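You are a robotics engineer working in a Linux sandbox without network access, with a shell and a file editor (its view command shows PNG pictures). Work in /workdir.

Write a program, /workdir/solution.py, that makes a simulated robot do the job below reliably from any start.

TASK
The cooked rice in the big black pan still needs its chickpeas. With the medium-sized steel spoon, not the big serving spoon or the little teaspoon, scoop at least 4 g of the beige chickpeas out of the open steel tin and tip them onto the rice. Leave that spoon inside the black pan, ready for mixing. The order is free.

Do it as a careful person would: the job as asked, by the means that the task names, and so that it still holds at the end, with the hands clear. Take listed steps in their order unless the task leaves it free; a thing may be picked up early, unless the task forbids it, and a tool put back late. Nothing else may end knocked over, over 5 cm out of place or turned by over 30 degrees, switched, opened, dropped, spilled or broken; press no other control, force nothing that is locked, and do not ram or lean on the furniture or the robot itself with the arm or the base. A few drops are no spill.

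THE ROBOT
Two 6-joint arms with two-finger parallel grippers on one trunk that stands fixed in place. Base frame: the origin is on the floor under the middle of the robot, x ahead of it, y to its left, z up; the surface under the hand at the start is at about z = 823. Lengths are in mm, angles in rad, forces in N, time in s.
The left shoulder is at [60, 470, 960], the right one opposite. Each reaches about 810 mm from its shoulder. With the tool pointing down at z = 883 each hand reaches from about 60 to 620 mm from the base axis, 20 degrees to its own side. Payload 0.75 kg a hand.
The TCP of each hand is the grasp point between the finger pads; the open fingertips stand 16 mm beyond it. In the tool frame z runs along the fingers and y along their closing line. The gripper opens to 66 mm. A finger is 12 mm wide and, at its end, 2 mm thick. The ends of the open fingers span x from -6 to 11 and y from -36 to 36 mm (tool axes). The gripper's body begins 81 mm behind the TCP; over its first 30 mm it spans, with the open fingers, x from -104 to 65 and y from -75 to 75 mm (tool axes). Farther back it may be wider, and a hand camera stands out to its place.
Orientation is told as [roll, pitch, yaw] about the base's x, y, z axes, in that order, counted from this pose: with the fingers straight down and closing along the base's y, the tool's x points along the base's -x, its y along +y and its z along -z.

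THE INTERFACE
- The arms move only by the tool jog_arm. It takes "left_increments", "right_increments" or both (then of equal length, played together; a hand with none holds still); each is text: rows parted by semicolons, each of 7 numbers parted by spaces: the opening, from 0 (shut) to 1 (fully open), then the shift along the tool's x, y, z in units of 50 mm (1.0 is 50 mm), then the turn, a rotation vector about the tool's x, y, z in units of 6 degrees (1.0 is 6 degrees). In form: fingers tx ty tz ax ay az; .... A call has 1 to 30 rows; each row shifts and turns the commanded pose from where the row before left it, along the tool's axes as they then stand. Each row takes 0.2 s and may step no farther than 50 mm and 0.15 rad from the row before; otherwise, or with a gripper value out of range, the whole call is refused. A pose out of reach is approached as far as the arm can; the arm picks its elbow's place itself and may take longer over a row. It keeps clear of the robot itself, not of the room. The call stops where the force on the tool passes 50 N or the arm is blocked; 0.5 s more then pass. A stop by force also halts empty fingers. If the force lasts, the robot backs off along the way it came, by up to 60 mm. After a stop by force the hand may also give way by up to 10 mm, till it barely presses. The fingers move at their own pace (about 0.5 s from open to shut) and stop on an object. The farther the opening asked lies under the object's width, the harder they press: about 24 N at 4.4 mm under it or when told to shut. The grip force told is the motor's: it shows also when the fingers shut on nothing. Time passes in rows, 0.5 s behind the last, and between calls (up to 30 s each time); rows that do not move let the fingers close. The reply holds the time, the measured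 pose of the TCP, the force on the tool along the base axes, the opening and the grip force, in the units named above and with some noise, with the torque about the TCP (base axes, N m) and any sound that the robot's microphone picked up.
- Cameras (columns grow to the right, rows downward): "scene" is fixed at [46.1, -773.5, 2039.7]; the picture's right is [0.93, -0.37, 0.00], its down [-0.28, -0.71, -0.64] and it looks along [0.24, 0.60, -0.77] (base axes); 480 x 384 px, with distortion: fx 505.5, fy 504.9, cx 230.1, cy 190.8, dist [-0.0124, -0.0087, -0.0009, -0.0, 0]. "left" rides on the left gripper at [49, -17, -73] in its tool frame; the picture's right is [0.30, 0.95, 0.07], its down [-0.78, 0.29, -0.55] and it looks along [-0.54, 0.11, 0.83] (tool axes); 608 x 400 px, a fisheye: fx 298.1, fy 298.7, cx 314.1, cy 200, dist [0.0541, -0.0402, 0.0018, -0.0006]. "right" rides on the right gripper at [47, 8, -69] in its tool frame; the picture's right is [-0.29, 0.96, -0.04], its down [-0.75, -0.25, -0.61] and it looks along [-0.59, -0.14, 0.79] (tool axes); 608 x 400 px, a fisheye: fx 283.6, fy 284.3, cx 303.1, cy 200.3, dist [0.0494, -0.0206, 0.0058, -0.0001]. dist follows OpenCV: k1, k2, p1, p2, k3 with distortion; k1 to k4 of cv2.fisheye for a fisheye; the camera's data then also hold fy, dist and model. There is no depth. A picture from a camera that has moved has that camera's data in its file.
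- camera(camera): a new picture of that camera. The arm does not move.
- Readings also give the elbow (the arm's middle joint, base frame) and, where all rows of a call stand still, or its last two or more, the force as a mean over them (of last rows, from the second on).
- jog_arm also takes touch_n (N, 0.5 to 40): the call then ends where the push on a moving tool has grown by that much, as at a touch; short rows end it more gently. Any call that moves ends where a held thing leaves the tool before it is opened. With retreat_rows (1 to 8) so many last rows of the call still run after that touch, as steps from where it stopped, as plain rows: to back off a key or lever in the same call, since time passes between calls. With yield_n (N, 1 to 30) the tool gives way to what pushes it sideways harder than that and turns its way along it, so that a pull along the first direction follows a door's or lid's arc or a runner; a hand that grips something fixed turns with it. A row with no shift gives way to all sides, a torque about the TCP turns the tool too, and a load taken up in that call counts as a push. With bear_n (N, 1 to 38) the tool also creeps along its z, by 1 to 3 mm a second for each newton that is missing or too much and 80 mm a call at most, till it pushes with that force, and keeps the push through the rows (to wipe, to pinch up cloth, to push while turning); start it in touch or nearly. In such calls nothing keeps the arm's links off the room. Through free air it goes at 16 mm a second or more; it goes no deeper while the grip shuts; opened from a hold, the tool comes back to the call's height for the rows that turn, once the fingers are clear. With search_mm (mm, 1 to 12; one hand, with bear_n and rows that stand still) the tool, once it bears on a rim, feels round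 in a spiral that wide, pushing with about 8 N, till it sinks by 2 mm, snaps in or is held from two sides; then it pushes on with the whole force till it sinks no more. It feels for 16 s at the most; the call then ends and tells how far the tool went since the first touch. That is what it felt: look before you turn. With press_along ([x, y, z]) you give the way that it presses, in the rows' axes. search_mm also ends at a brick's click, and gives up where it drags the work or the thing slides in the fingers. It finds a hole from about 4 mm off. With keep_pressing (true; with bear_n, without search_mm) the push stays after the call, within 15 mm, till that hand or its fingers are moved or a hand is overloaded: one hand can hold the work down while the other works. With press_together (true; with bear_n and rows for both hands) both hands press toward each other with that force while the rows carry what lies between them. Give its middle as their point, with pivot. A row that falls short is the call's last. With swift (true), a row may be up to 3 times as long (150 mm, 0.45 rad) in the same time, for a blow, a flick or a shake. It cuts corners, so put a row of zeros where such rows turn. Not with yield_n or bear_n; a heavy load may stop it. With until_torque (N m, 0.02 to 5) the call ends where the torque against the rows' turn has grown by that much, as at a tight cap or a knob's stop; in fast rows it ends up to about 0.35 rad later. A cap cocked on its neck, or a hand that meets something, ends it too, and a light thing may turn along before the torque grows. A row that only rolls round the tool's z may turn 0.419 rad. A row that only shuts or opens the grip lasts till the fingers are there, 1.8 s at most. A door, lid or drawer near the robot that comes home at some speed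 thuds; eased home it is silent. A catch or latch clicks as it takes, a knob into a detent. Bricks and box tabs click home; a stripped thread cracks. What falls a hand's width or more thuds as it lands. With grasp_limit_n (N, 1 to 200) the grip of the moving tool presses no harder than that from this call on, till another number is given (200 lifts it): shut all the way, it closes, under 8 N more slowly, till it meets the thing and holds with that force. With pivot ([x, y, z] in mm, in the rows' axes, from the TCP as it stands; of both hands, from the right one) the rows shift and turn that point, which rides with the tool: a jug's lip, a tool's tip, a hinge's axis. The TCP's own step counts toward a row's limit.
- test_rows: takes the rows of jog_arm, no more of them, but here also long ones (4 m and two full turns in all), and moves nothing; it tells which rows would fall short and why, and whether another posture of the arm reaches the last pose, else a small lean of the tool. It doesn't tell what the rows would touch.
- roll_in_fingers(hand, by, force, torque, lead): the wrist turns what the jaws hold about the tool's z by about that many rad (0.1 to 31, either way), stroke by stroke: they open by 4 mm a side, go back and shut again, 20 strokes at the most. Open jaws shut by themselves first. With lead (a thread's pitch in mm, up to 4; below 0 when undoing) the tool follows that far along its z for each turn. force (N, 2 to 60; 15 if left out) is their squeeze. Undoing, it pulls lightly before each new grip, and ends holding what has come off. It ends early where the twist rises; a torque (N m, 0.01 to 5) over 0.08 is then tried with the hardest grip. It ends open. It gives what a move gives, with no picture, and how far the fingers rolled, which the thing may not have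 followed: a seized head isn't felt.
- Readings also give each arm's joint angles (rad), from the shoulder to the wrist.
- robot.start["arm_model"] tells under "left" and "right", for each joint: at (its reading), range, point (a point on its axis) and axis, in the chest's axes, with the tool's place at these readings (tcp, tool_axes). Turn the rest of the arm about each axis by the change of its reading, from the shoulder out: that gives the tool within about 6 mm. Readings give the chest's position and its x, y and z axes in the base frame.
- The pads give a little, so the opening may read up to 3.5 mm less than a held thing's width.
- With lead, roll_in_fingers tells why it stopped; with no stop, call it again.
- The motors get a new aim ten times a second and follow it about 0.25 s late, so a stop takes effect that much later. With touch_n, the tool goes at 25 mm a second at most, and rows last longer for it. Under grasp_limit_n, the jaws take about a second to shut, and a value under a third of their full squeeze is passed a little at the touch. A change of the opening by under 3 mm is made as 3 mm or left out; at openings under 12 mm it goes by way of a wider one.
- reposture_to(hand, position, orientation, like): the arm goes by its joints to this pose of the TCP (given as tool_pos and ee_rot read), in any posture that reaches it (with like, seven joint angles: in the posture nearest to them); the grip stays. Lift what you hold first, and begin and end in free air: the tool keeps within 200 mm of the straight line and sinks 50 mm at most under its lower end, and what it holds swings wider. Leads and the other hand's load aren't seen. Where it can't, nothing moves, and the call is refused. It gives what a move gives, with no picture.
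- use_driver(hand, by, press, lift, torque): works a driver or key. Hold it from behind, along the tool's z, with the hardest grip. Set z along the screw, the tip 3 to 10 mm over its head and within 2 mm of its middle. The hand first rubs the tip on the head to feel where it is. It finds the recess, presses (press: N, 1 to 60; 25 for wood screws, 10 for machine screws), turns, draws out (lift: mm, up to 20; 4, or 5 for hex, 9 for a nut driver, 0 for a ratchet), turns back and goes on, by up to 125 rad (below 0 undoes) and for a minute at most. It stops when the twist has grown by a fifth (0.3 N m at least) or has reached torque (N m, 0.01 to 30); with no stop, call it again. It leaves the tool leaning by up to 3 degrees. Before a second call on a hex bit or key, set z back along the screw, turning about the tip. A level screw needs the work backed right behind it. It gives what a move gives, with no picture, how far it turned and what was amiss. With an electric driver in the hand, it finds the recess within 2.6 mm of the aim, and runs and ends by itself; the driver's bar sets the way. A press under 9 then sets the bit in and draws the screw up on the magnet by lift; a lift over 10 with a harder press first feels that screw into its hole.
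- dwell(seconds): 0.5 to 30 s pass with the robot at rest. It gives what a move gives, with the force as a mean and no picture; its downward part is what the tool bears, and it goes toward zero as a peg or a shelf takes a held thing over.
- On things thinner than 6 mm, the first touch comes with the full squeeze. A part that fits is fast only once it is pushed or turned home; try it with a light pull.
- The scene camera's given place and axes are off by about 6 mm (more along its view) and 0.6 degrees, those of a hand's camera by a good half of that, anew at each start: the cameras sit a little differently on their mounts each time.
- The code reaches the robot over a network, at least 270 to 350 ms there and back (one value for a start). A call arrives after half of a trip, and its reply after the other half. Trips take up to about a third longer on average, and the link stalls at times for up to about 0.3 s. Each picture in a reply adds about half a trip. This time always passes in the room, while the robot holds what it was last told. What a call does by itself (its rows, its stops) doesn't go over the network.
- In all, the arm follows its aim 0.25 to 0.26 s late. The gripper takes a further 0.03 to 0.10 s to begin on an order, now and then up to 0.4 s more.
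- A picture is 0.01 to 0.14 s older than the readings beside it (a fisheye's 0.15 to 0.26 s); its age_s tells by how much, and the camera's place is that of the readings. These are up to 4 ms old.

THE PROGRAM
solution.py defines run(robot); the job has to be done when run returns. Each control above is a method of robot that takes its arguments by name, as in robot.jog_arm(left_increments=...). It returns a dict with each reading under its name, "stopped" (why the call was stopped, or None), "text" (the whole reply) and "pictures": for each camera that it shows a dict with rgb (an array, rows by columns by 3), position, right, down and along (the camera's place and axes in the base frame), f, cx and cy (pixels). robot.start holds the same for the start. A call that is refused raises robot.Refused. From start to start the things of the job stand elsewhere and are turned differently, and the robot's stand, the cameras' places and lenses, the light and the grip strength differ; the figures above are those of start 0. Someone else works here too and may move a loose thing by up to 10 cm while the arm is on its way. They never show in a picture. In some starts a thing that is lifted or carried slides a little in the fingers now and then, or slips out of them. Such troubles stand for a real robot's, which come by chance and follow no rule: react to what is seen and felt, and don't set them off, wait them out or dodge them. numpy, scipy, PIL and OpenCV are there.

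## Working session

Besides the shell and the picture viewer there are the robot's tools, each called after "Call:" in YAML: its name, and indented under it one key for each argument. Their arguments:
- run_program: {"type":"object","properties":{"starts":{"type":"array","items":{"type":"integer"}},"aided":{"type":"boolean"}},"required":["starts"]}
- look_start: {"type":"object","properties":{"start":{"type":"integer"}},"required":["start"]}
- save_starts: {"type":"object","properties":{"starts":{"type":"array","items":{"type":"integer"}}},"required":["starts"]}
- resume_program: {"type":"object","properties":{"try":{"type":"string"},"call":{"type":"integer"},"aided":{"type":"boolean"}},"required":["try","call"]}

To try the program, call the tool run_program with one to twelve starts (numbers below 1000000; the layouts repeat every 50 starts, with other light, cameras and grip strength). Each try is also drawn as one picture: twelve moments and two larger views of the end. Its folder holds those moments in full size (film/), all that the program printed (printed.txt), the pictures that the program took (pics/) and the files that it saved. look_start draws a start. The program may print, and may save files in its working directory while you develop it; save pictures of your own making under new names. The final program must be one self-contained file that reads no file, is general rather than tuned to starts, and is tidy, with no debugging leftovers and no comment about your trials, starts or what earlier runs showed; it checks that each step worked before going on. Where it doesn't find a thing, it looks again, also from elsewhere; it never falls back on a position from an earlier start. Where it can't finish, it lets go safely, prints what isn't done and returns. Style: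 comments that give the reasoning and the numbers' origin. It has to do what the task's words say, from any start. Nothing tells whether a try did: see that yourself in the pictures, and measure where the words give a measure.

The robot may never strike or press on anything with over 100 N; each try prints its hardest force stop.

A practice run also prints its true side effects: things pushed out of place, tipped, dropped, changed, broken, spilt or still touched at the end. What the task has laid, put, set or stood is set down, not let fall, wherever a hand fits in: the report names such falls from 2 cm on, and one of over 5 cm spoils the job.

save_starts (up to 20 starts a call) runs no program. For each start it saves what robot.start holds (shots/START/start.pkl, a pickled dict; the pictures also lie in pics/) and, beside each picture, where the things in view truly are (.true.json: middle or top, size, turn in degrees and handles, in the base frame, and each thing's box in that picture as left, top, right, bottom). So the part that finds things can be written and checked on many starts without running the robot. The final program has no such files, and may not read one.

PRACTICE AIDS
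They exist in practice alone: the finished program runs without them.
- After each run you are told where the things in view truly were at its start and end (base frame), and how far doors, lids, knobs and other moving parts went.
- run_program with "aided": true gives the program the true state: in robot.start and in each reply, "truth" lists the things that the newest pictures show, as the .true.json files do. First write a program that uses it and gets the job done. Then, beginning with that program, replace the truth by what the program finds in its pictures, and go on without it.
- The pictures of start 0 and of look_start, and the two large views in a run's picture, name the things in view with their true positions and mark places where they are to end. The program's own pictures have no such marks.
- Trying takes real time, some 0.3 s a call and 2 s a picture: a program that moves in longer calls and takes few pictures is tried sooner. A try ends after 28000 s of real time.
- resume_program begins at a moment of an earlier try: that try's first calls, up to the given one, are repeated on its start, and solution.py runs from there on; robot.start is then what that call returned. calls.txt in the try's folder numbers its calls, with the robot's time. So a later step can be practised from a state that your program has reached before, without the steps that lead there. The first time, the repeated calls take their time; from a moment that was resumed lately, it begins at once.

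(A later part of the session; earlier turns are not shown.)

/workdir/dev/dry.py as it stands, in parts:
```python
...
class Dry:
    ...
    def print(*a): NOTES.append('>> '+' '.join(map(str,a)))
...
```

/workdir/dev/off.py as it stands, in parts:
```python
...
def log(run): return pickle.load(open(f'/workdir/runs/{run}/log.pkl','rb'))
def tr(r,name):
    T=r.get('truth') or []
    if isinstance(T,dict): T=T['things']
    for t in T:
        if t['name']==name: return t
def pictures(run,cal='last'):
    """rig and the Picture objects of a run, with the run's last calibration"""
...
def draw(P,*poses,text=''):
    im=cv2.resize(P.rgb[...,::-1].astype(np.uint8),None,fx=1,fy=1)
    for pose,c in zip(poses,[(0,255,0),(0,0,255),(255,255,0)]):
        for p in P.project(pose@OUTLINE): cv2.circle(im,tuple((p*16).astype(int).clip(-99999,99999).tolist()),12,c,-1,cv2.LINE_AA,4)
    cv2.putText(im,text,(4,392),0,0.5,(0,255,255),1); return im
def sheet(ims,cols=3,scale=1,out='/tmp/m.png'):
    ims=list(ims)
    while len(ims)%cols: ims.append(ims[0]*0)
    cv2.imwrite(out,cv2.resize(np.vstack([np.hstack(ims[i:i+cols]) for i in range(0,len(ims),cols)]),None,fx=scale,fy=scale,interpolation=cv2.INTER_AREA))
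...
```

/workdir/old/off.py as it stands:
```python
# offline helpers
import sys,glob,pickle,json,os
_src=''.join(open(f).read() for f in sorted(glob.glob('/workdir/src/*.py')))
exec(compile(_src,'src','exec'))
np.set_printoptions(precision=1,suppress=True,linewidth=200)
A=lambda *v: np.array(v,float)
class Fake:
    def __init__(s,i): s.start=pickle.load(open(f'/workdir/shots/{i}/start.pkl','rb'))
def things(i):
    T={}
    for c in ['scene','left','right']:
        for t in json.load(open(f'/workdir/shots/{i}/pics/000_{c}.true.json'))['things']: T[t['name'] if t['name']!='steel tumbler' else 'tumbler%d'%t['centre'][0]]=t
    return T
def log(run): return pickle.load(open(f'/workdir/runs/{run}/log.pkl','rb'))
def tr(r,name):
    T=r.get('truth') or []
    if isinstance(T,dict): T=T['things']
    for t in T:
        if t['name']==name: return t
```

Call:
run_program:
  starts: [722,727,728,729,730,731,732,733,734,735,736,713]

```text
start 722: the program ran to its end; ended at 278 s after 110 calls; force stops 0; side effects: none; picture: runs/057_start722/film.png
truly, at the start (base frame, mm): spoon middle [401.0, -286.0, 832.0], turned 6.0 degrees; chickpea tin middle [478.0, -131.0, 873.0], turned 173.0 degrees; black cooking pan middle [504.0, 122.0, 879.0], turned 117.0 degrees; steel tumbler middle [606.0, -155.0, 869.0], turned -59.0 degrees
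truly, at the end (base frame, mm): spoon middle [488.0, 139.0, 874.0], turned 67.0 degrees; chickpea tin middle [478.0, -131.0, 873.0], turned 173.0 degrees; black cooking pan middle [504.0, 122.0, 879.0], turned 117.0 degrees; top left drawer unit drawer middle [535.0, 229.0, 694.0], slid to 0.0 (shut 0.0, open 475.0); steel tumbler middle [606.0, -155.0, 869.0], turned -59.0 degrees
truly, parts that move: rice cooker heat dial turns from 210 (shut) to 0 (open) degrees: 210 at the start, 210 to 210 on the way, 210 at the end; top left drawer unit drawer slides from 0 (shut) to 475 (open) mm: 0 at the start, 0 to 0 on the way, 0 at the end; large burner knob turns from 0 (shut) to 180 (open) degrees: 0 at the start, 0 to 0 on the way, 0 at the end; left pot cupboard door turns from 0 (shut) to 108 (open) degrees: 0 at the start, 0 to 0 on the way, 0 at the end; blender speed dial turns from 0 (shut) to 120 (open) degrees: 0 at the start, 0 to 0 on the way, 0 at the end
About 7.2 g of chickpeas show on the rice.
The spoon lies in the pan.

start 727: the program ran to its end; ended at 289 s after 110 calls; force stops 0; side effects: none; picture: runs/057_start727/film.png
truly, at the start (base frame, mm): spoon middle [438.0, -250.0, 825.0], turned -36.0 degrees; chickpea tin middle [522.0, -61.0, 867.0], turned 62.0 degrees; black cooking pan middle [519.0, 231.0, 873.0], turned -82.0 degrees; steel tumbler middle [628.0, -48.0, 863.0], turned -109.0 degrees
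truly, at the end (base frame, mm): spoon middle [518.0, 232.0, 867.0], turned 35.0 degrees; chickpea tin middle [522.0, -61.0, 867.0], turned 62.0 degrees; black cooking pan middle [519.0, 231.0, 873.0], turned -82.0 degrees; chickpea tin lid middle [641.0, 469.0, 824.0], turned -112.0 degrees; top left drawer unit drawer middle [575.0, 329.0, 688.0], slid to 0.0 (shut 0.0, open 475.0); steel tumbler middle [628.0, -48.0, 863.0], turned -109.0 degrees
truly, parts that move: large burner knob turns from 0 (shut) to 180 (open) degrees: 0 at the start, 0 to 0 on the way, 0 at the end; left pot cupboard door turns from 0 (shut) to 108 (open) degrees: 0 at the start, 0 to 0 on the way, 0 at the end; rice cooker heat dial turns from 210 (shut) to 0 (open) degrees: 210 at the start, 210 to 210 on the way, 210 at the end; top left drawer unit drawer slides from 0 (shut) to 475 (open) mm: 0 at the start, 0 to 0 on the way, 0 at the end
About 12.4 g of chickpeas show on the rice.
The spoon lies in the pan.

start 728: the program ran to its end; ended at 289 s after 114 calls; force stops 0; side effects: none; picture: runs/057_start728/film.png
truly, at the start (base frame, mm): spoon middle [462.0, -300.0, 828.0], turned 94.0 degrees; chickpea tin middle [346.0, -126.0, 869.0], turned -132.0 degrees; black cooking pan middle [517.0, 138.0, 875.0], turned 176.0 degrees; steel tumbler middle [590.0, -265.0, 865.0], turned -100.0 degrees; steel tumbler middle [621.0, -140.0, 865.0], turned -118.0 degrees
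truly, at the end (base frame, mm): spoon middle [495.0, 153.0, 868.0], turned 67.0 degrees; chickpea tin middle [348.0, -125.0, 869.0], turned -132.0 degrees; black cooking pan middle [517.0, 138.0, 875.0], turned 176.0 degrees; top left drawer unit drawer middle [524.0, 230.0, 690.0], slid to 0.0 (shut 0.0, open 475.0); chickpea tin lid middle [658.0, 410.0, 827.0], turned -94.0 degrees; steel tumbler middle [621.0, -140.0, 865.0], turned -118.0 degrees; steel rice spoon middle [555.0, -520.0, 831.0], turned -97.0 degrees
truly, parts that move: rice cooker heat dial turns from 210 (shut) to 0 (open) degrees: 210 at the start, 210 to 210 on the way, 210 at the end; top left drawer unit drawer slides from 0 (shut) to 475 (open) mm: 0 at the start, 0 to 0 on the way, 0 at the end; blender speed dial turns from 0 (shut) to 120 (open) degrees: 0 at the start, 0 to 0 on the way, 0 at the end; second left drawer unit drawer slides from 0 (shut) to 475 (open) mm: 0 at the start, 0 to 0 on the way, 0 at the end
About 10.7 g of chickpeas show on the rice.
The spoon lies in the pan.

start 729: the program ran to its end; ended at 293 s after 114 calls; force stops 0; side effects: none; picture: runs/057_start729/film.png
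truly, at the start (base frame, mm): spoon middle [395.0, -329.0, 822.0], turned -130.0 degrees; chickpea tin middle [393.0, -173.0, 863.0], turned -165.0 degrees; black cooking pan middle [529.0, 92.0, 869.0], turned -170.0 degrees; steel tumbler middle [611.0, -289.0, 859.0], turned -121.0 degrees; steel tumbler middle [659.0, -168.0, 859.0], turned -119.0 degrees
truly, at the end (base frame, mm): spoon middle [515.0, 107.0, 865.0], turned 83.0 degrees; chickpea tin middle [393.0, -173.0, 863.0], turned -165.0 degrees; black cooking pan middle [529.0, 92.0, 869.0], turned -170.0 degrees; top left drawer unit drawer middle [567.0, 205.0, 684.0], slid to 0.0 (shut 0.0, open 475.0); steel rice spoon middle [511.0, -545.0, 825.0], turned -111.0 degrees; steel tumbler middle [659.0, -168.0, 859.0], turned -119.0 degrees
truly, parts that move: top left drawer unit drawer slides from 0 (shut) to 475 (open) mm: 0 at the start, 0 to 0 on the way, 0 at the end; rice cooker heat dial turns from 210 (shut) to 0 (open) degrees: 210 at the start, 210 to 210 on the way, 210 at the end; large burner knob turns from 0 (shut) to 180 (open) degrees: 0 at the start, 0 to 0 on the way, 0 at the end; left pot cupboard door turns from 0 (shut) to 108 (open) degrees: 0 at the start, 0 to 0 on the way, 0 at the end; blender speed dial turns from 0 (shut) to 120 (open) degrees: 0 at the start, 0 to 0 on the way, 0 at the end
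About 10.0 g of chickpeas show on the rice.
The spoon lies in the pan.

start 730: the program ran to its end; ended at 297 s after 114 calls; force stops 0; side effects: none; picture: runs/057_start730/film.png
truly, at the start (base frame, mm): spoon middle [296.0, -243.0, 824.0], turned -59.0 degrees; chickpea tin middle [425.0, -250.0, 865.0], turned 172.0 degrees; black cooking pan middle [459.0, 95.0, 872.0], turned 75.0 degrees; sponge middle [366.0, 571.0, 832.0]; chickpea tin lid middle [573.0, 388.0, 823.0], turned -77.0 degrees; steel tumbler middle [550.0, -204.0, 861.0], turned -78.0 degrees; steel tumbler middle [565.0, -314.0, 861.0], turned -98.0 degrees; dish brush middle [362.0, 766.0, 835.0], turned -88.0 degrees; dish cloth middle [590.0, 632.0, 816.0], its own corners [[478.0, 755.0, 816.0], [466.0, 528.0, 817.0], [695.0, 515.0, 816.0], [707.0, 741.0, 817.0]], 100% lying open; teaspoon middle [583.0, -450.0, 820.0], turned -92.0 degrees; kitchen spray bottle trigger middle [797.0, 614.0, 996.0], turned to -0.0 degrees (shut 0.0, open 20.0); lemon middle [641.0, -399.0, 837.0], turned -92.0 degrees
truly, at the end (base frame, mm): spoon middle [455.0, 90.0, 866.0], turned 45.0 degrees; chickpea tin middle [425.0, -250.0, 865.0], turned 172.0 degrees; black cooking pan middle [459.0, 95.0, 872.0], turned 75.0 degrees; top left drawer unit drawer middle [512.0, 191.0, 686.0], slid to 0.0 (shut 0.0, open 475.0); chickpea tin lid middle [573.0, 388.0, 823.0], turned -77.0 degrees; steel rice spoon middle [507.0, -543.0, 827.0], turned -81.0 degrees; tea pan middle [344.0, -812.0, 865.0], turned -111.0 degrees; steel tumbler middle [550.0, -204.0, 861.0], turned -78.0 degrees
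truly, parts that move: kitchen spray bottle trigger turns from 0 (shut) to 20 (open) degrees: -0 at the start, -0 to -0 on the way, -0 at the end; rice cooker heat dial turns from 210 (shut) to 0 (open) degrees: 210 at the start, 210 to 210 on the way, 210 at the end; top left drawer unit drawer slides from 0 (shut) to 475 (open) mm: 0 at the start, 0 to 0 on the way, 0 at the end; left pot cupboard door turns from 0 (shut) to 108 (open) degrees: 0 at the start, 0 to 0 on the way, 0 at the end; blender speed dial turns from 0 (shut) to 120 (open) degrees: 0 at the start, 0 to 0 on the way, 0 at the end
About 9.0 g of chickpeas show on the rice.
The spoon lies in the pan.

start 731: the program ran to its end; ended at 287 s after 116 calls; force stops 0; side effects: none; picture: runs/057_start731/film.png
truly, at the start (base frame, mm): spoon middle [344.0, -289.0, 820.0], turned 106.0 degrees; chickpea tin middle [457.0, -145.0, 862.0], turned 67.0 degrees; black cooking pan middle [427.0, 134.0, 868.0], turned -96.0 degrees; steel tumbler middle [604.0, -236.0, 858.0], turned -105.0 degrees; steel tumbler middle [658.0, -153.0, 858.0], turned -142.0 degrees
truly, at the end (base frame, mm): spoon middle [423.0, 132.0, 859.0], turned 27.0 degrees; chickpea tin middle [454.0, -146.0, 862.0], turned 68.0 degrees; black cooking pan middle [427.0, 134.0, 868.0], turned -96.0 degrees; chickpea tin lid middle [570.0, 398.0, 819.0], turned -66.0 degrees; top left drawer unit drawer middle [530.0, 232.0, 683.0], slid to 0.0 (shut 0.0, open 475.0)
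truly, parts that move: top left drawer unit drawer slides from 0 (shut) to 475 (open) mm: 0 at the start, 0 to 0 on the way, 0 at the end; rice cooker heat dial turns from 210 (shut) to 0 (open) degrees: 210 at the start, 210 to 210 on the way, 210 at the end; left pot cupboard door turns from 0 (shut) to 108 (open) degrees: 0 at the start, 0 to 0 on the way, 0 at the end; blender speed dial turns from 0 (shut) to 120 (open) degrees: 0 at the start, 0 to 0 on the way, 0 at the end
About 7.6 g of chickpeas show on the rice.
The spoon lies in the pan.

start 732: the program ran to its end; ended at 357 s after 146 calls; force stops 0; side effects: none; picture: runs/057_start732/film.png
truly, at the start (base frame, mm): spoon middle [475.0, -292.0, 829.0], turned -95.0 degrees; chickpea tin middle [477.0, -98.0, 870.0], turned 148.0 degrees; black cooking pan middle [462.0, 197.0, 876.0], turned -85.0 degrees
truly, at the end (base frame, mm): spoon middle [459.0, 194.0, 871.0], turned 60.0 degrees; chickpea tin middle [476.0, -99.0, 870.0], turned 148.0 degrees; black cooking pan middle [462.0, 197.0, 876.0], turned -85.0 degrees; chickpea tin lid middle [544.0, 490.0, 828.0], turned -45.0 degrees; top left drawer unit drawer middle [514.0, 291.0, 691.0], slid to 0.0 (shut 0.0, open 475.0); tea pan middle [411.0, -777.0, 869.0], turned -136.0 degrees
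truly, parts that move: rice cooker heat dial turns from 210 (shut) to 0 (open) degrees: 210 at the start, 210 to 210 on the way, 210 at the end; top left drawer unit drawer slides from 0 (shut) to 475 (open) mm: 0 at the start, 0 to 0 on the way, 0 at the end; large burner knob turns from 0 (shut) to 180 (open) degrees: 0 at the start, 0 to 0 on the way, 0 at the end; left pot cupboard door turns from 0 (shut) to 108 (open) degrees: 0 at the start, 0 to 0 on the way, 0 at the end
Trouble: the spoon is no longer where it was.
About 9.8 g of chickpeas show on the rice.
The spoon lies in the pan.

start 733: the program ran to its end; ended at 281 s after 111 calls; force stops 0; side effects: none; picture: runs/057_start733/film.png
truly, at the start (base frame, mm): spoon middle [504.0, -192.0, 826.0], turned -168.0 degrees; chickpea tin middle [434.0, -23.0, 867.0], turned -177.0 degrees; black cooking pan middle [431.0, 267.0, 874.0], turned -96.0 degrees; steel tumbler middle [630.0, -62.0, 863.0], turned -47.0 degrees
truly, at the end (base frame, mm): spoon middle [429.0, 270.0, 868.0], turned 43.0 degrees; chickpea tin middle [434.0, -23.0, 867.0], turned -177.0 degrees; black cooking pan middle [431.0, 267.0, 874.0], turned -96.0 degrees; tea pan middle [457.0, -760.0, 866.0], turned -88.0 degrees
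truly, parts that move: large burner knob turns from 0 (shut) to 180 (open) degrees: 0 at the start, 0 to 0 on the way, 0 at the end; left pot cupboard door turns from 0 (shut) to 108 (open) degrees: 0 at the start, 0 to 0 on the way, 0 at the end; top left drawer unit drawer slides from 0 (shut) to 475 (open) mm: 0 at the start, 0 to 0 on the way, 0 at the end; rice cooker heat dial turns from 210 (shut) to 0 (open) degrees: 210 at the start, 210 to 210 on the way, 210 at the end; blender speed dial turns from 0 (shut) to 120 (open) degrees: 0 at the start, 0 to 0 on the way, 0 at the end
About 9.3 g of chickpeas show on the rice.
The spoon lies in the pan.

start 734: the program ran to its end; ended at 281 s after 111 calls; force stops 0; side effects: none; picture: runs/057_start734/film.png
truly, at the start (base frame, mm): spoon middle [477.0, -218.0, 819.0], turned 29.0 degrees; chickpea tin middle [533.0, -83.0, 860.0], turned -53.0 degrees; black cooking pan middle [520.0, 205.0, 867.0], turned 170.0 degrees; steel tumbler middle [624.0, -171.0, 856.0], turned -142.0 degrees
truly, at the end (base frame, mm): spoon middle [517.0, 200.0, 860.0], turned 62.0 degrees; chickpea tin middle [533.0, -83.0, 860.0], turned -53.0 degrees; black cooking pan middle [520.0, 205.0, 867.0], turned 170.0 degrees; top left drawer unit drawer middle [559.0, 306.0, 681.0], slid to 0.0 (shut 0.0, open 475.0); steel tumbler middle [669.0, -53.0, 856.0], turned -61.0 degrees
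truly, parts that move: large burner knob turns from 0 (shut) to 180 (open) degrees: 0 at the start, 0 to 0 on the way, 0 at the end; left pot cupboard door turns from 0 (shut) to 108 (open) degrees: 0 at the start, 0 to 0 on the way, 0 at the end; rice cooker heat dial turns from 210 (shut) to 0 (open) degrees: 210 at the start, 210 to 210 on the way, 210 at the end; top left drawer unit drawer slides from 0 (shut) to 475 (open) mm: 0 at the start, 0 to 0 on the way, 0 at the end
About 8.3 g of chickpeas show on the rice.
The spoon lies in the pan.

start 735: the program ran to its end; ended at 296 s after 111 calls; force stops 0; side effects: none; picture: runs/057_start735/film.png
truly, at the start (base frame, mm): spoon middle [387.0, -311.0, 828.0], turned 166.0 degrees; chickpea tin middle [399.0, -181.0, 869.0], turned -138.0 degrees; black cooking pan middle [550.0, 153.0, 876.0], turned 94.0 degrees; steel tumbler middle [586.0, -166.0, 865.0], turned -106.0 degrees; steel tumbler middle [635.0, -302.0, 865.0], turned -90.0 degrees
truly, at the end (base frame, mm): spoon middle [515.0, 191.0, 866.0], turned 68.0 degrees; chickpea tin middle [407.0, -178.0, 869.0], turned -138.0 degrees; black cooking pan middle [550.0, 153.0, 876.0], turned 94.0 degrees; top left drawer unit drawer middle [552.0, 199.0, 690.0], slid to 0.0 (shut 0.0, open 475.0); chickpea tin lid middle [682.0, 385.0, 827.0], turned -117.0 degrees; steel tumbler middle [586.0, -166.0, 865.0], turned -106.0 degrees; steel rice spoon middle [546.0, -538.0, 831.0], turned -70.0 degrees
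truly, parts that move: top left drawer unit drawer slides from 0 (shut) to 475 (open) mm: 0 at the start, 0 to 0 on the way, 0 at the end; rice cooker heat dial turns from 210 (shut) to 0 (open) degrees: 210 at the start, 210 to 210 on the way, 210 at the end; left pot cupboard door turns from 0 (shut) to 108 (open) degrees: 0 at the start, 0 to 0 on the way, 0 at the end; blender speed dial turns from 0 (shut) to 120 (open) degrees: 0 at the start, 0 to 0 on the way, 0 at the end
About 8.6 g of chickpeas show on the rice.
The spoon lies in the pan.

start 736: the program ran to its end; ended at 296 s after 117 calls; force stops 0; side effects: none; picture: runs/057_start736/film.png
truly, at the start (base frame, mm): spoon middle [464.0, -316.0, 824.0], turned 68.0 degrees; chickpea tin middle [429.0, -86.0, 865.0], turned -15.0 degrees; black cooking pan middle [496.0, 158.0, 871.0], turned -178.0 degrees; steel tumbler middle [618.0, -197.0, 861.0], turned -62.0 degrees; steel tumbler middle [595.0, -47.0, 861.0], turned -95.0 degrees
truly, at the end (base frame, mm): spoon middle [497.0, 155.0, 863.0], turned 67.0 degrees; chickpea tin middle [429.0, -86.0, 865.0], turned -15.0 degrees; black cooking pan middle [496.0, 158.0, 871.0], turned -178.0 degrees; steel tumbler middle [595.0, -47.0, 861.0], turned -95.0 degrees; chickpea tin lid middle [588.0, 437.0, 823.0], turned -69.0 degrees; top left drawer unit drawer middle [515.0, 289.0, 686.0], slid to 0.0 (shut 0.0, open 475.0)
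truly, parts that move: rice cooker heat dial turns from 210 (shut) to 0 (open) degrees: 210 at the start, 210 to 210 on the way, 210 at the end; large burner knob turns from 0 (shut) to 180 (open) degrees: 0 at the start, 0 to 0 on the way, 0 at the end; left pot cupboard door turns from 0 (shut) to 108 (open) degrees: 0 at the start, 0 to 0 on the way, 0 at the end; blender speed dial turns from 0 (shut) to 120 (open) degrees: 0 at the start, 0 to 0 on the way, 0 at the end; top left drawer unit drawer slides from 0 (shut) to 475 (open) mm: 0 at the start, 0 to 0 on the way, 0 at the end
About 8.7 g of chickpeas show on the rice.
The spoon lies in the pan.

start 713: the program ran to its end; ended at 452 s after 182 calls; force stops 0; side effects: none; picture: runs/057_start713/film.png
truly, at the start (base frame, mm): spoon middle [389.0, -185.0, 823.0], turned -90.0 degrees; chickpea tin middle [262.0, -85.0, 864.0], turned -140.0 degrees; black cooking pan middle [471.0, 210.0, 871.0], turned -22.0 degrees; steel tumbler middle [478.0, -141.0, 860.0], turned -71.0 degrees; steel tumbler middle [586.0, -188.0, 860.0], turned -135.0 degrees
truly, at the end (base frame, mm): spoon middle [469.0, 211.0, 863.0], turned 59.0 degrees; chickpea tin middle [264.0, -84.0, 864.0], turned -141.0 degrees; black cooking pan middle [471.0, 210.0, 871.0], turned -22.0 degrees; tea pan middle [363.0, -754.0, 863.0], turned -94.0 degrees; steel rice spoon middle [505.0, -457.0, 826.0], turned -91.0 degrees; chickpea tin lid middle [558.0, 521.0, 822.0], turned -102.0 degrees; steel tumbler middle [478.0, -141.0, 860.0], turned -71.0 degrees
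truly, parts that move: rice cooker heat dial turns from 210 (shut) to 0 (open) degrees: 210 at the start, 210 to 210 on the way, 210 at the end; large burner knob turns from 0 (shut) to 180 (open) degrees: 0 at the start, 0 to 0 on the way, 0 at the end; blender speed dial turns from 0 (shut) to 120 (open) degrees: 0 at the start, 0 to 0 on the way, 0 at the end; second left drawer unit drawer slides from 0 (shut) to 475 (open) mm: 0 at the start, 0 to 0 on the way, 0 at the end
Trouble: the spoon is no longer where it was.
Trouble: the right fingers have missed their place on the spoon: they shut to 0.0 mm.
About 12.4 g of chickpeas show on the rice.
The spoon lies in the pan.
```

```bash
cd /workdir && cat > dev/last.py <<'P'
import sys,glob,cv2,numpy as np,os
k=int(os.environ.get('K',-1))
ds=sorted(d for r in sys.argv[1:] for d in glob.glob(f'/workdir/runs/{r}_start*'))
ims=[]
for d in ds:
    f=sorted(glob.glob(d+'/pics/*_left.png'))[k]
    im=cv2.imread(f)[10:260,145:425]
    im=cv2.resize(im,None,fx=1.7,fy=1.7,interpolation=cv2.INTER_CUBIC)
    cv2.putText(im,d.split('/')[-1],(4,18),0,0.6,(0,255,255),2); ims.append(im)
while len(ims)%4: ims.append(ims[0]*0)
cv2.imwrite('/tmp/m.png',np.vstack([np.hstack(ims[i:i+4]) for i in range(0,len(ims),4)]))
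P
python dev/last.py 057
```

```text
(no output)
```

View /tmp/m.png

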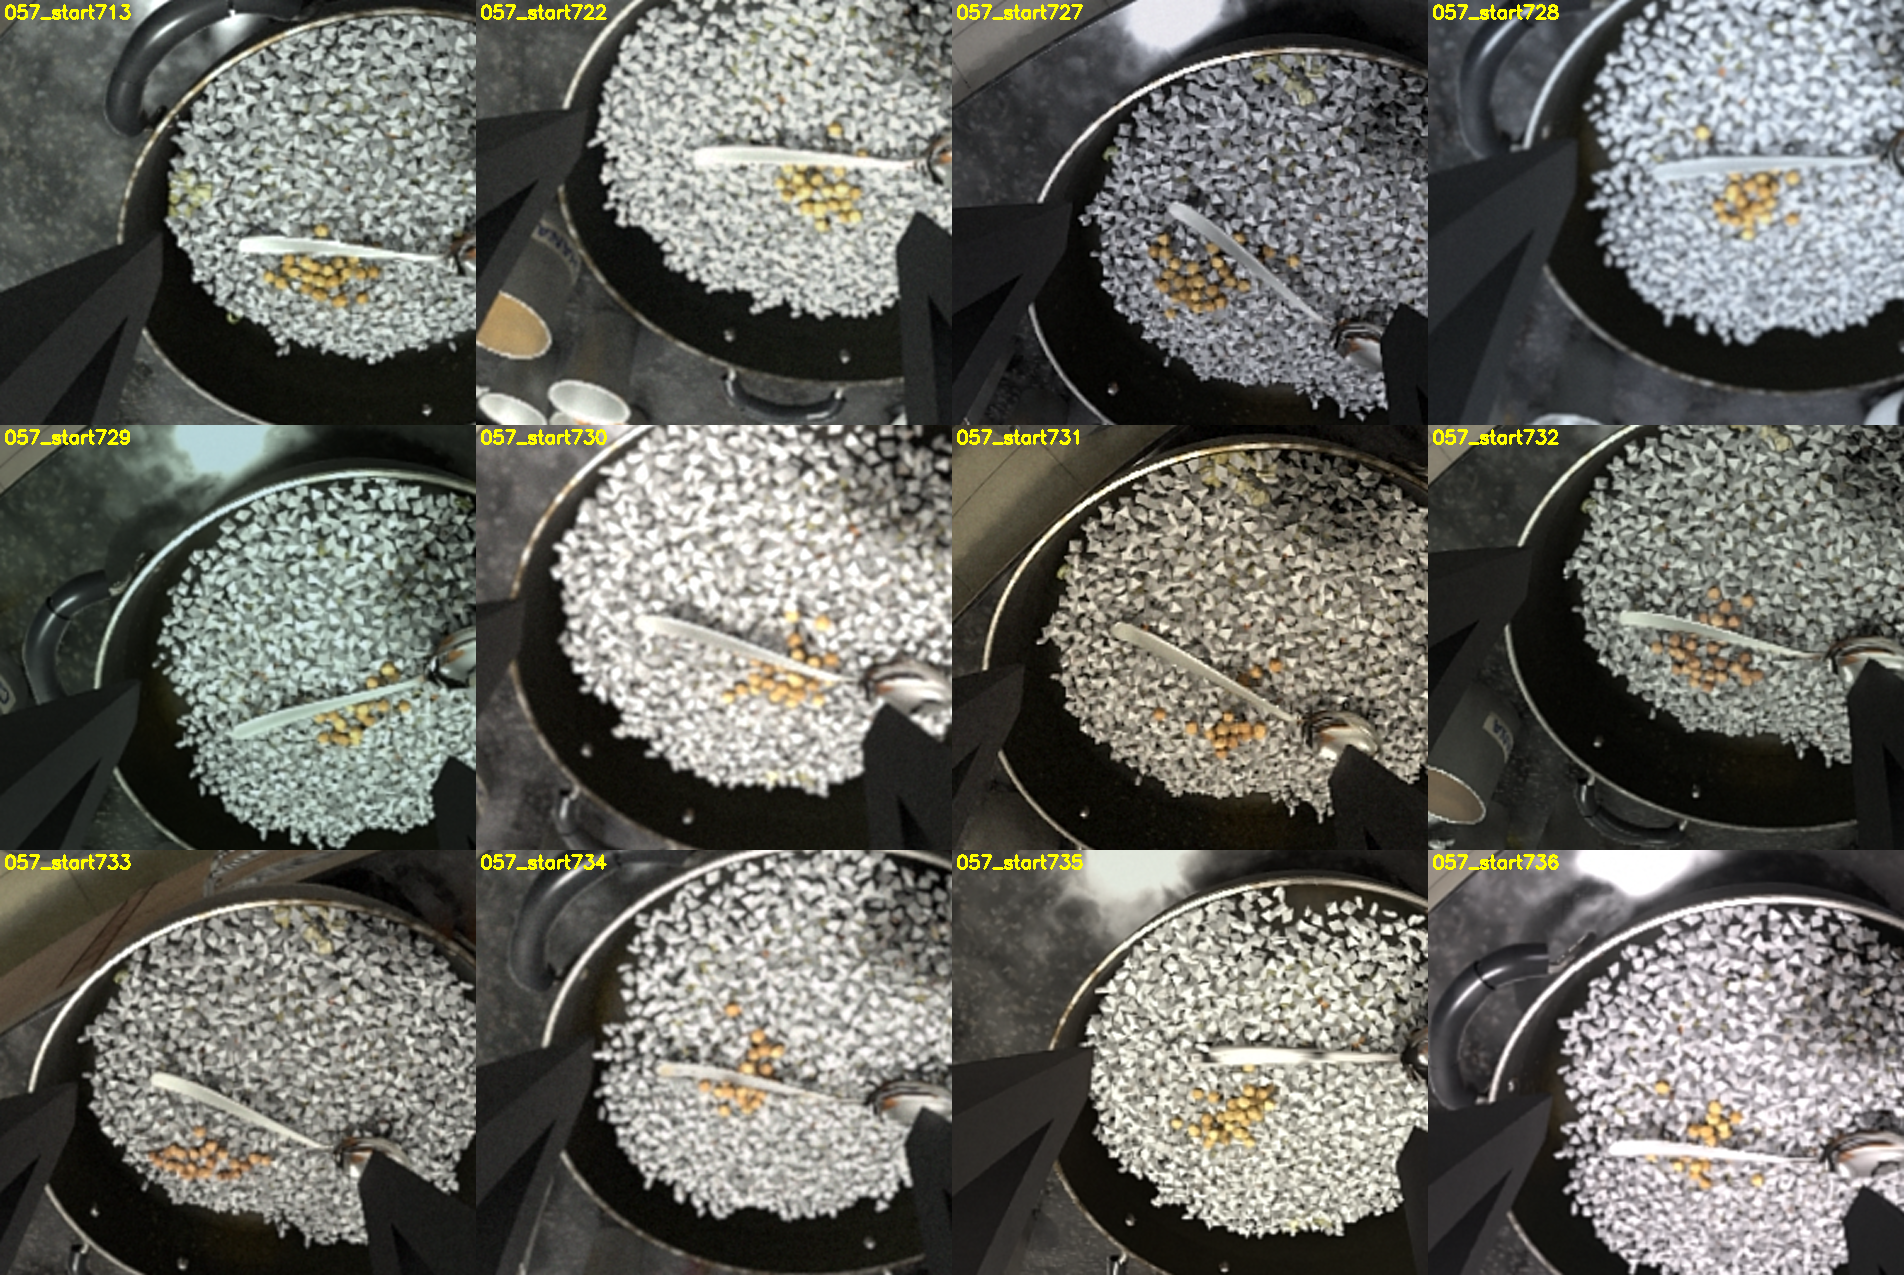

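```bash
cd /workdir && awk 'NR>=48 && NR<=112' runs/057_start713/calls.txt | cut -c1-150; ls runs/057_start713/pics/*_right.png | xargs -n1 basename | tr '\n' ' '; python - <<'P'
exec(open('/workdir/dev/off.py').read())
L=log('056_start609')
for n in ('black cooking pan','chickpea tin'):
    for e in L[::-1]:
        t=tr(e['r'],n)
        if t: print(t); break
P
```

```text
48 98.7 s camera
49 101.2 s jog_arm
50 101.6 s camera
51 135.6 s jog_arm
52 136.0 s camera
53 138.7 s jog_arm
54 139.2 s camera
55 141.7 s jog_arm
56 144.0 s jog_arm
57 144.4 s camera
58 145.8 s jog_arm
59 148.3 s jog_arm
60 150.4 s jog_arm
61 151.5 s jog_arm
62 154.1 s jog_arm
63 158.0 s jog_arm
64 159.7 s jog_arm
65 163.4 s jog_arm
66 163.8 s camera
67 166.4 s jog_arm
68 166.8 s camera
69 169.3 s jog_arm
70 169.7 s camera
71 172.4 s jog_arm
72 172.8 s camera
73 175.7 s jog_arm
74 179.3 s jog_arm
75 179.7 s camera
76 182.2 s jog_arm
77 182.6 s camera
78 185.3 s jog_arm
79 185.7 s camera
80 188.4 s jog_arm
81 188.8 s camera
82 191.4 s jog_arm
83 191.8 s camera
84 206.2 s jog_arm
85 206.6 s camera
86 209.4 s jog_arm
87 209.8 s camera
88 216.4 s jog_arm
89 218.6 s jog_arm
90 219.1 s camera
91 221.6 s jog_arm
92 222.9 s jog_arm
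93 223.3 s camera
94 224.8 s jog_arm
95 225.9 s jog_arm
96 228.5 s jog_arm
97 230.5 s jog_arm
98 231.8 s jog_arm
99 234.3 s jog_arm
100 238.4 s jog_arm
101 240.2 s jog_arm
102 244.1 s jog_arm
103 244.5 s camera
104 247.0 s jog_arm
105 247.4 s camera
106 249.9 s jog_arm
107 250.3 s camera
108 252.8 s jog_arm
109 253.2 s camera
110 256.4 s jog_arm
111 259.6 s jog_arm
112 260.0 s camera
000_right.png 034_right.png 037_right.png 040_right.png 042_right.png 045_right.png 047_right.png 050_right.png 052_right.png 055_right.png 057_right.png 060_right.png 062_right.png 065_right.png 068_right.png 070_right.png 074_right.png 095_right.png 098_right.png 100_right.png 102_right.png 104_right.png 108_right.png 110_right.png 114_right.png 117_right.png 139_right.png 141_right.png 143_right.png 145_right.png 147_right.png 150_right.png 152_right.png 155_right.png 159_right.png 170_right.png 184_right.png {'name': 'black cooking pan', 'centre': [489.0, 148.0, 871.0], 'size': [369.0, 312.0, 113.0], 'yaw': 96.0, 'tilt': 0, 'foot_top_z': [814.0, 927.0], 'handles': [[395.0, 305.0, 914.0], [582.0, -10.0, 914.0]]}
{'name': 'chickpea tin', 'centre': [414.0, -167.0, 864.0], 'size': [84.0, 84.0, 100.0], 'yaw': -5.0, 'tilt': 0, 'foot_top_z': [814.0, 914.0]}
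```

```bash
cd /workdir && python - <<'P'
import cv2,numpy as np
ims=[]
for n in '070 074 108 110 114 117 152 155 159'.split():
    im=cv2.imread(f'runs/057_start713/pics/{n}_right.png'); cv2.putText(im,n,(4,18),0,0.6,(0,255,255),2); ims.append(im)
cv2.imwrite('/tmp/m.png',np.vstack([np.hstack(ims[i:i+3]) for i in range(0,9,3)]))
P
grep -rh -i "spil" runs/*/printed.txt | head; grep -rn "0\.5 g\|grams" old/*.py | head -5
```

```text
old/final_v1.py:496:CHICKPEA_AREA, CHICKPEA_GRAMS = 50.0, 0.45  # one chickpea is 8 mm across and weighs 0.5 g; rounded down
old/final_v1.py:765:ENOUGH = 5.5  # grams: the 4 g asked for, and a margin as they are only estimated
old/final_v1.py:777:        self.grams, self.scoops = 0.0, 0
old/final_v1.py:832:        self.grams = max(self.grams, weigh_chickpeas(self.left.look(), self.rice, spoon))
old/final_v1.py:833:        print(f"About {self.grams:.1f} g of chickpeas show on the rice.")
```

View /tmp/m.png

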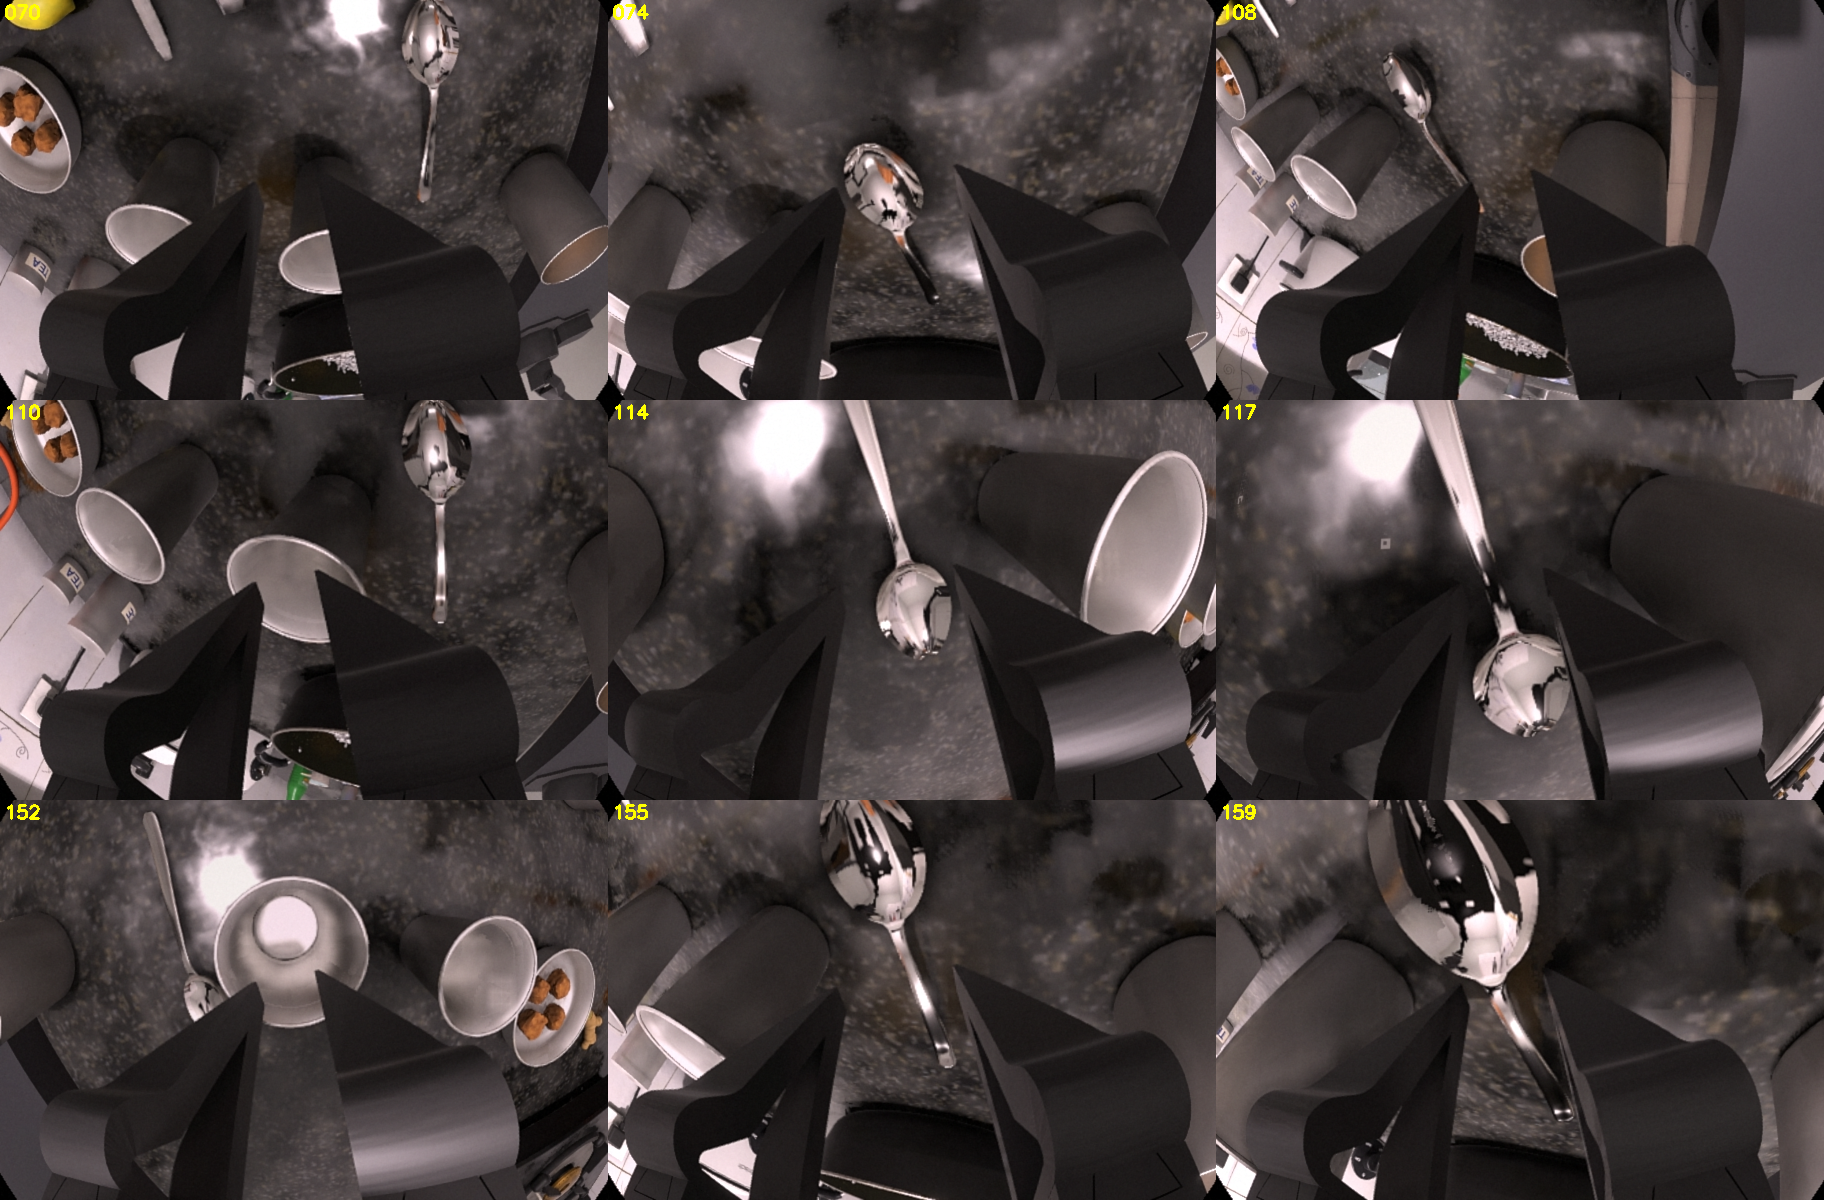

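```bash
cd /workdir && python - <<'P'
exec(open('/workdir/dev/off.py').read())
rig,Ps=pictures('054_start609')
ims=[]
for P in Ps:
    if P.n in (126,128,130,135,137,149,155,159,176):
        ims.append(draw(P,text=f'{P.n} {P.tag}'))
sheet(ims,3,1.05)
P
```

```text
(no output)
```

View /tmp/m.png

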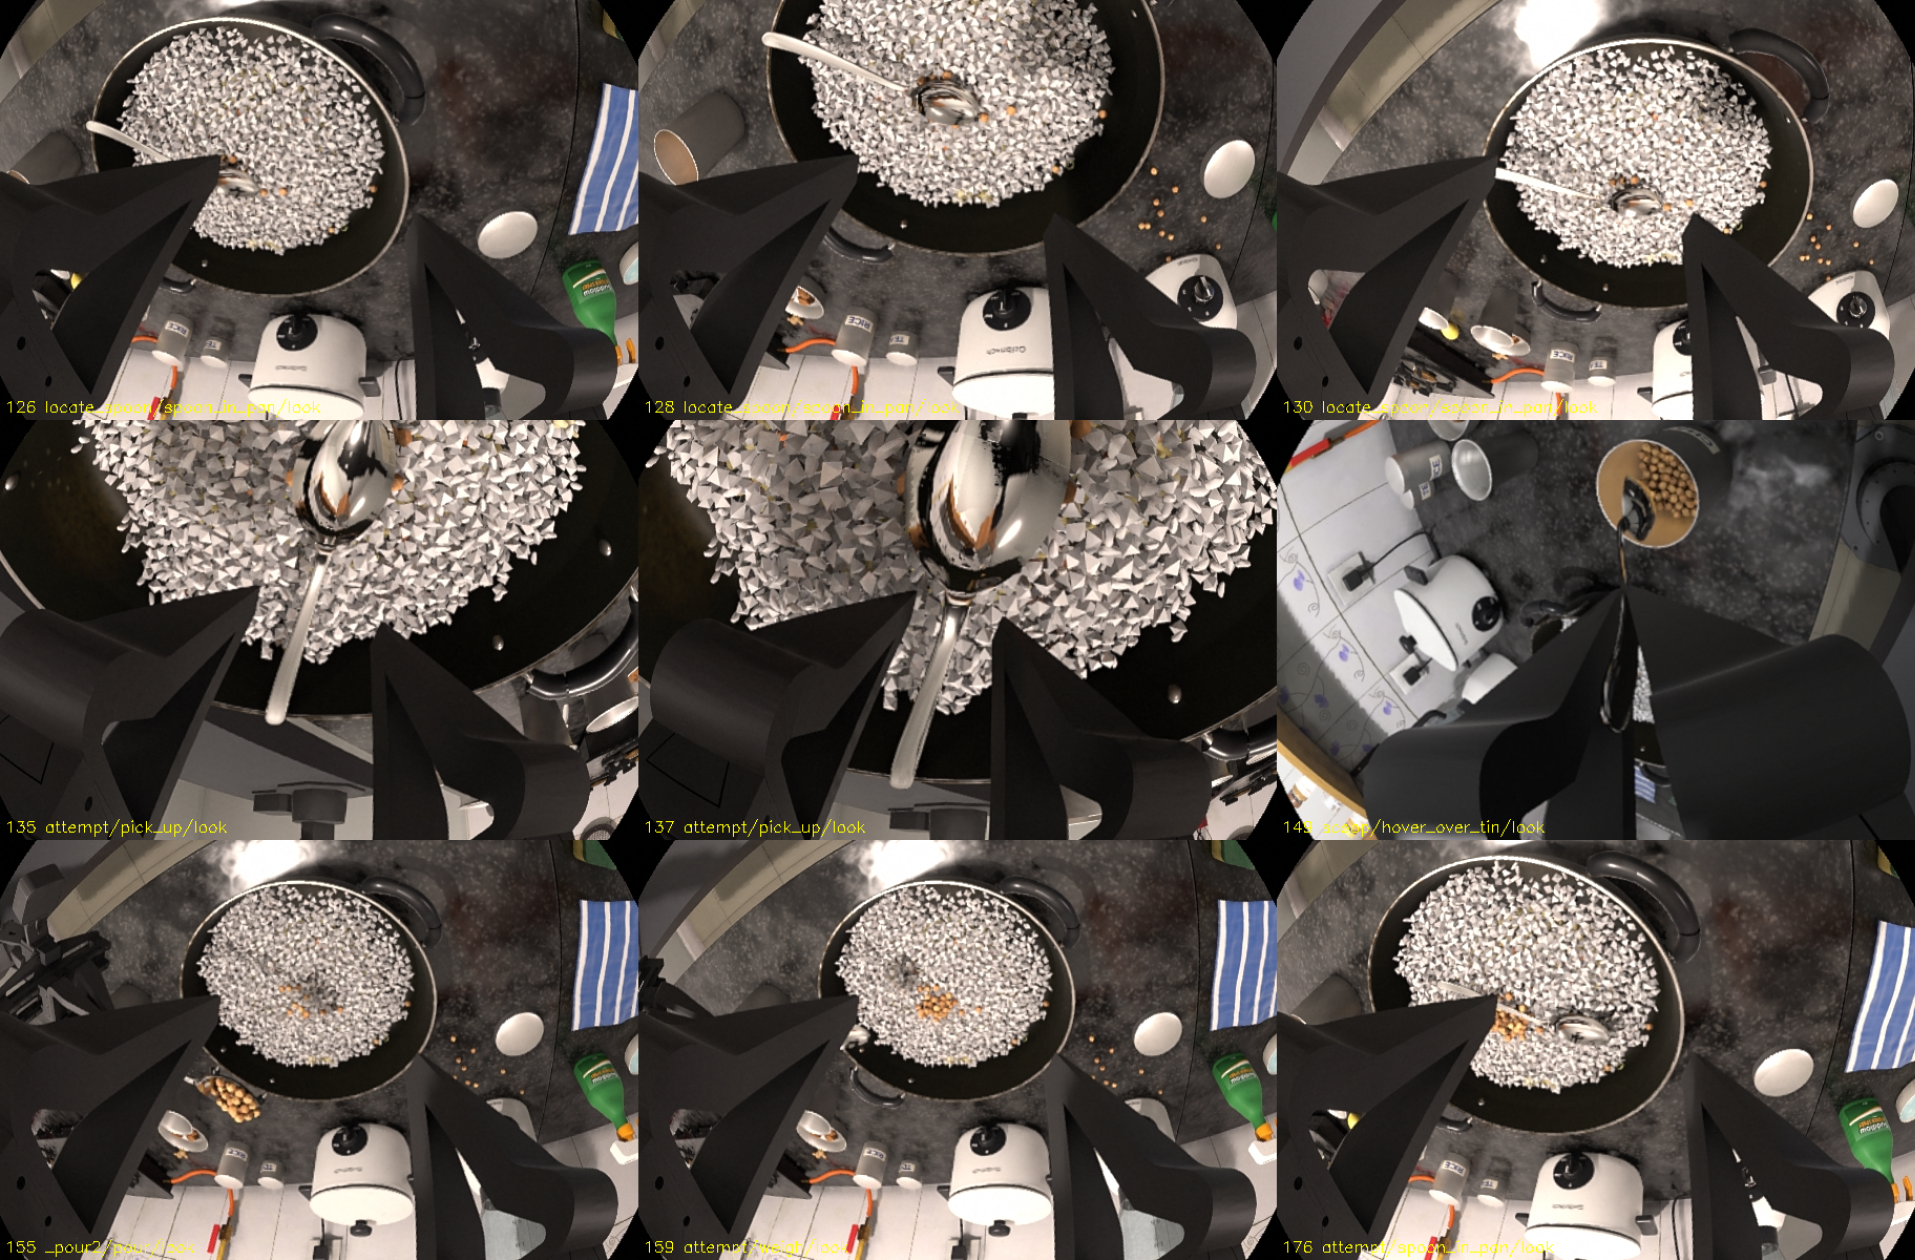

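```bash
cd /workdir && python - <<'P'
exec(open('/workdir/dev/off.py').read())
rig,Ps=pictures('054_start609')
ims=[]
for P in Ps:
    if P.n in (128,130):
        x0=455 if P.n==128 else 480; y0=145 if P.n==128 else 180
        ims.append(cv2.resize(P.rgb[y0:y0+110,x0:x0+125,::-1].astype(np.uint8),(608,400),interpolation=cv2.INTER_CUBIC))
for run in ('055_start604','056_start609','056_start654','055_start659'):
    rig,Ps=pictures(run)
    P=[p for p in Ps if 'pick_up' in p.tag and p.arm.side=='left'][0]
    ims.append(draw(P,text=f'{run} {P.n}'))
sheet(ims,3,1)
P
```

```text
(no output)
```

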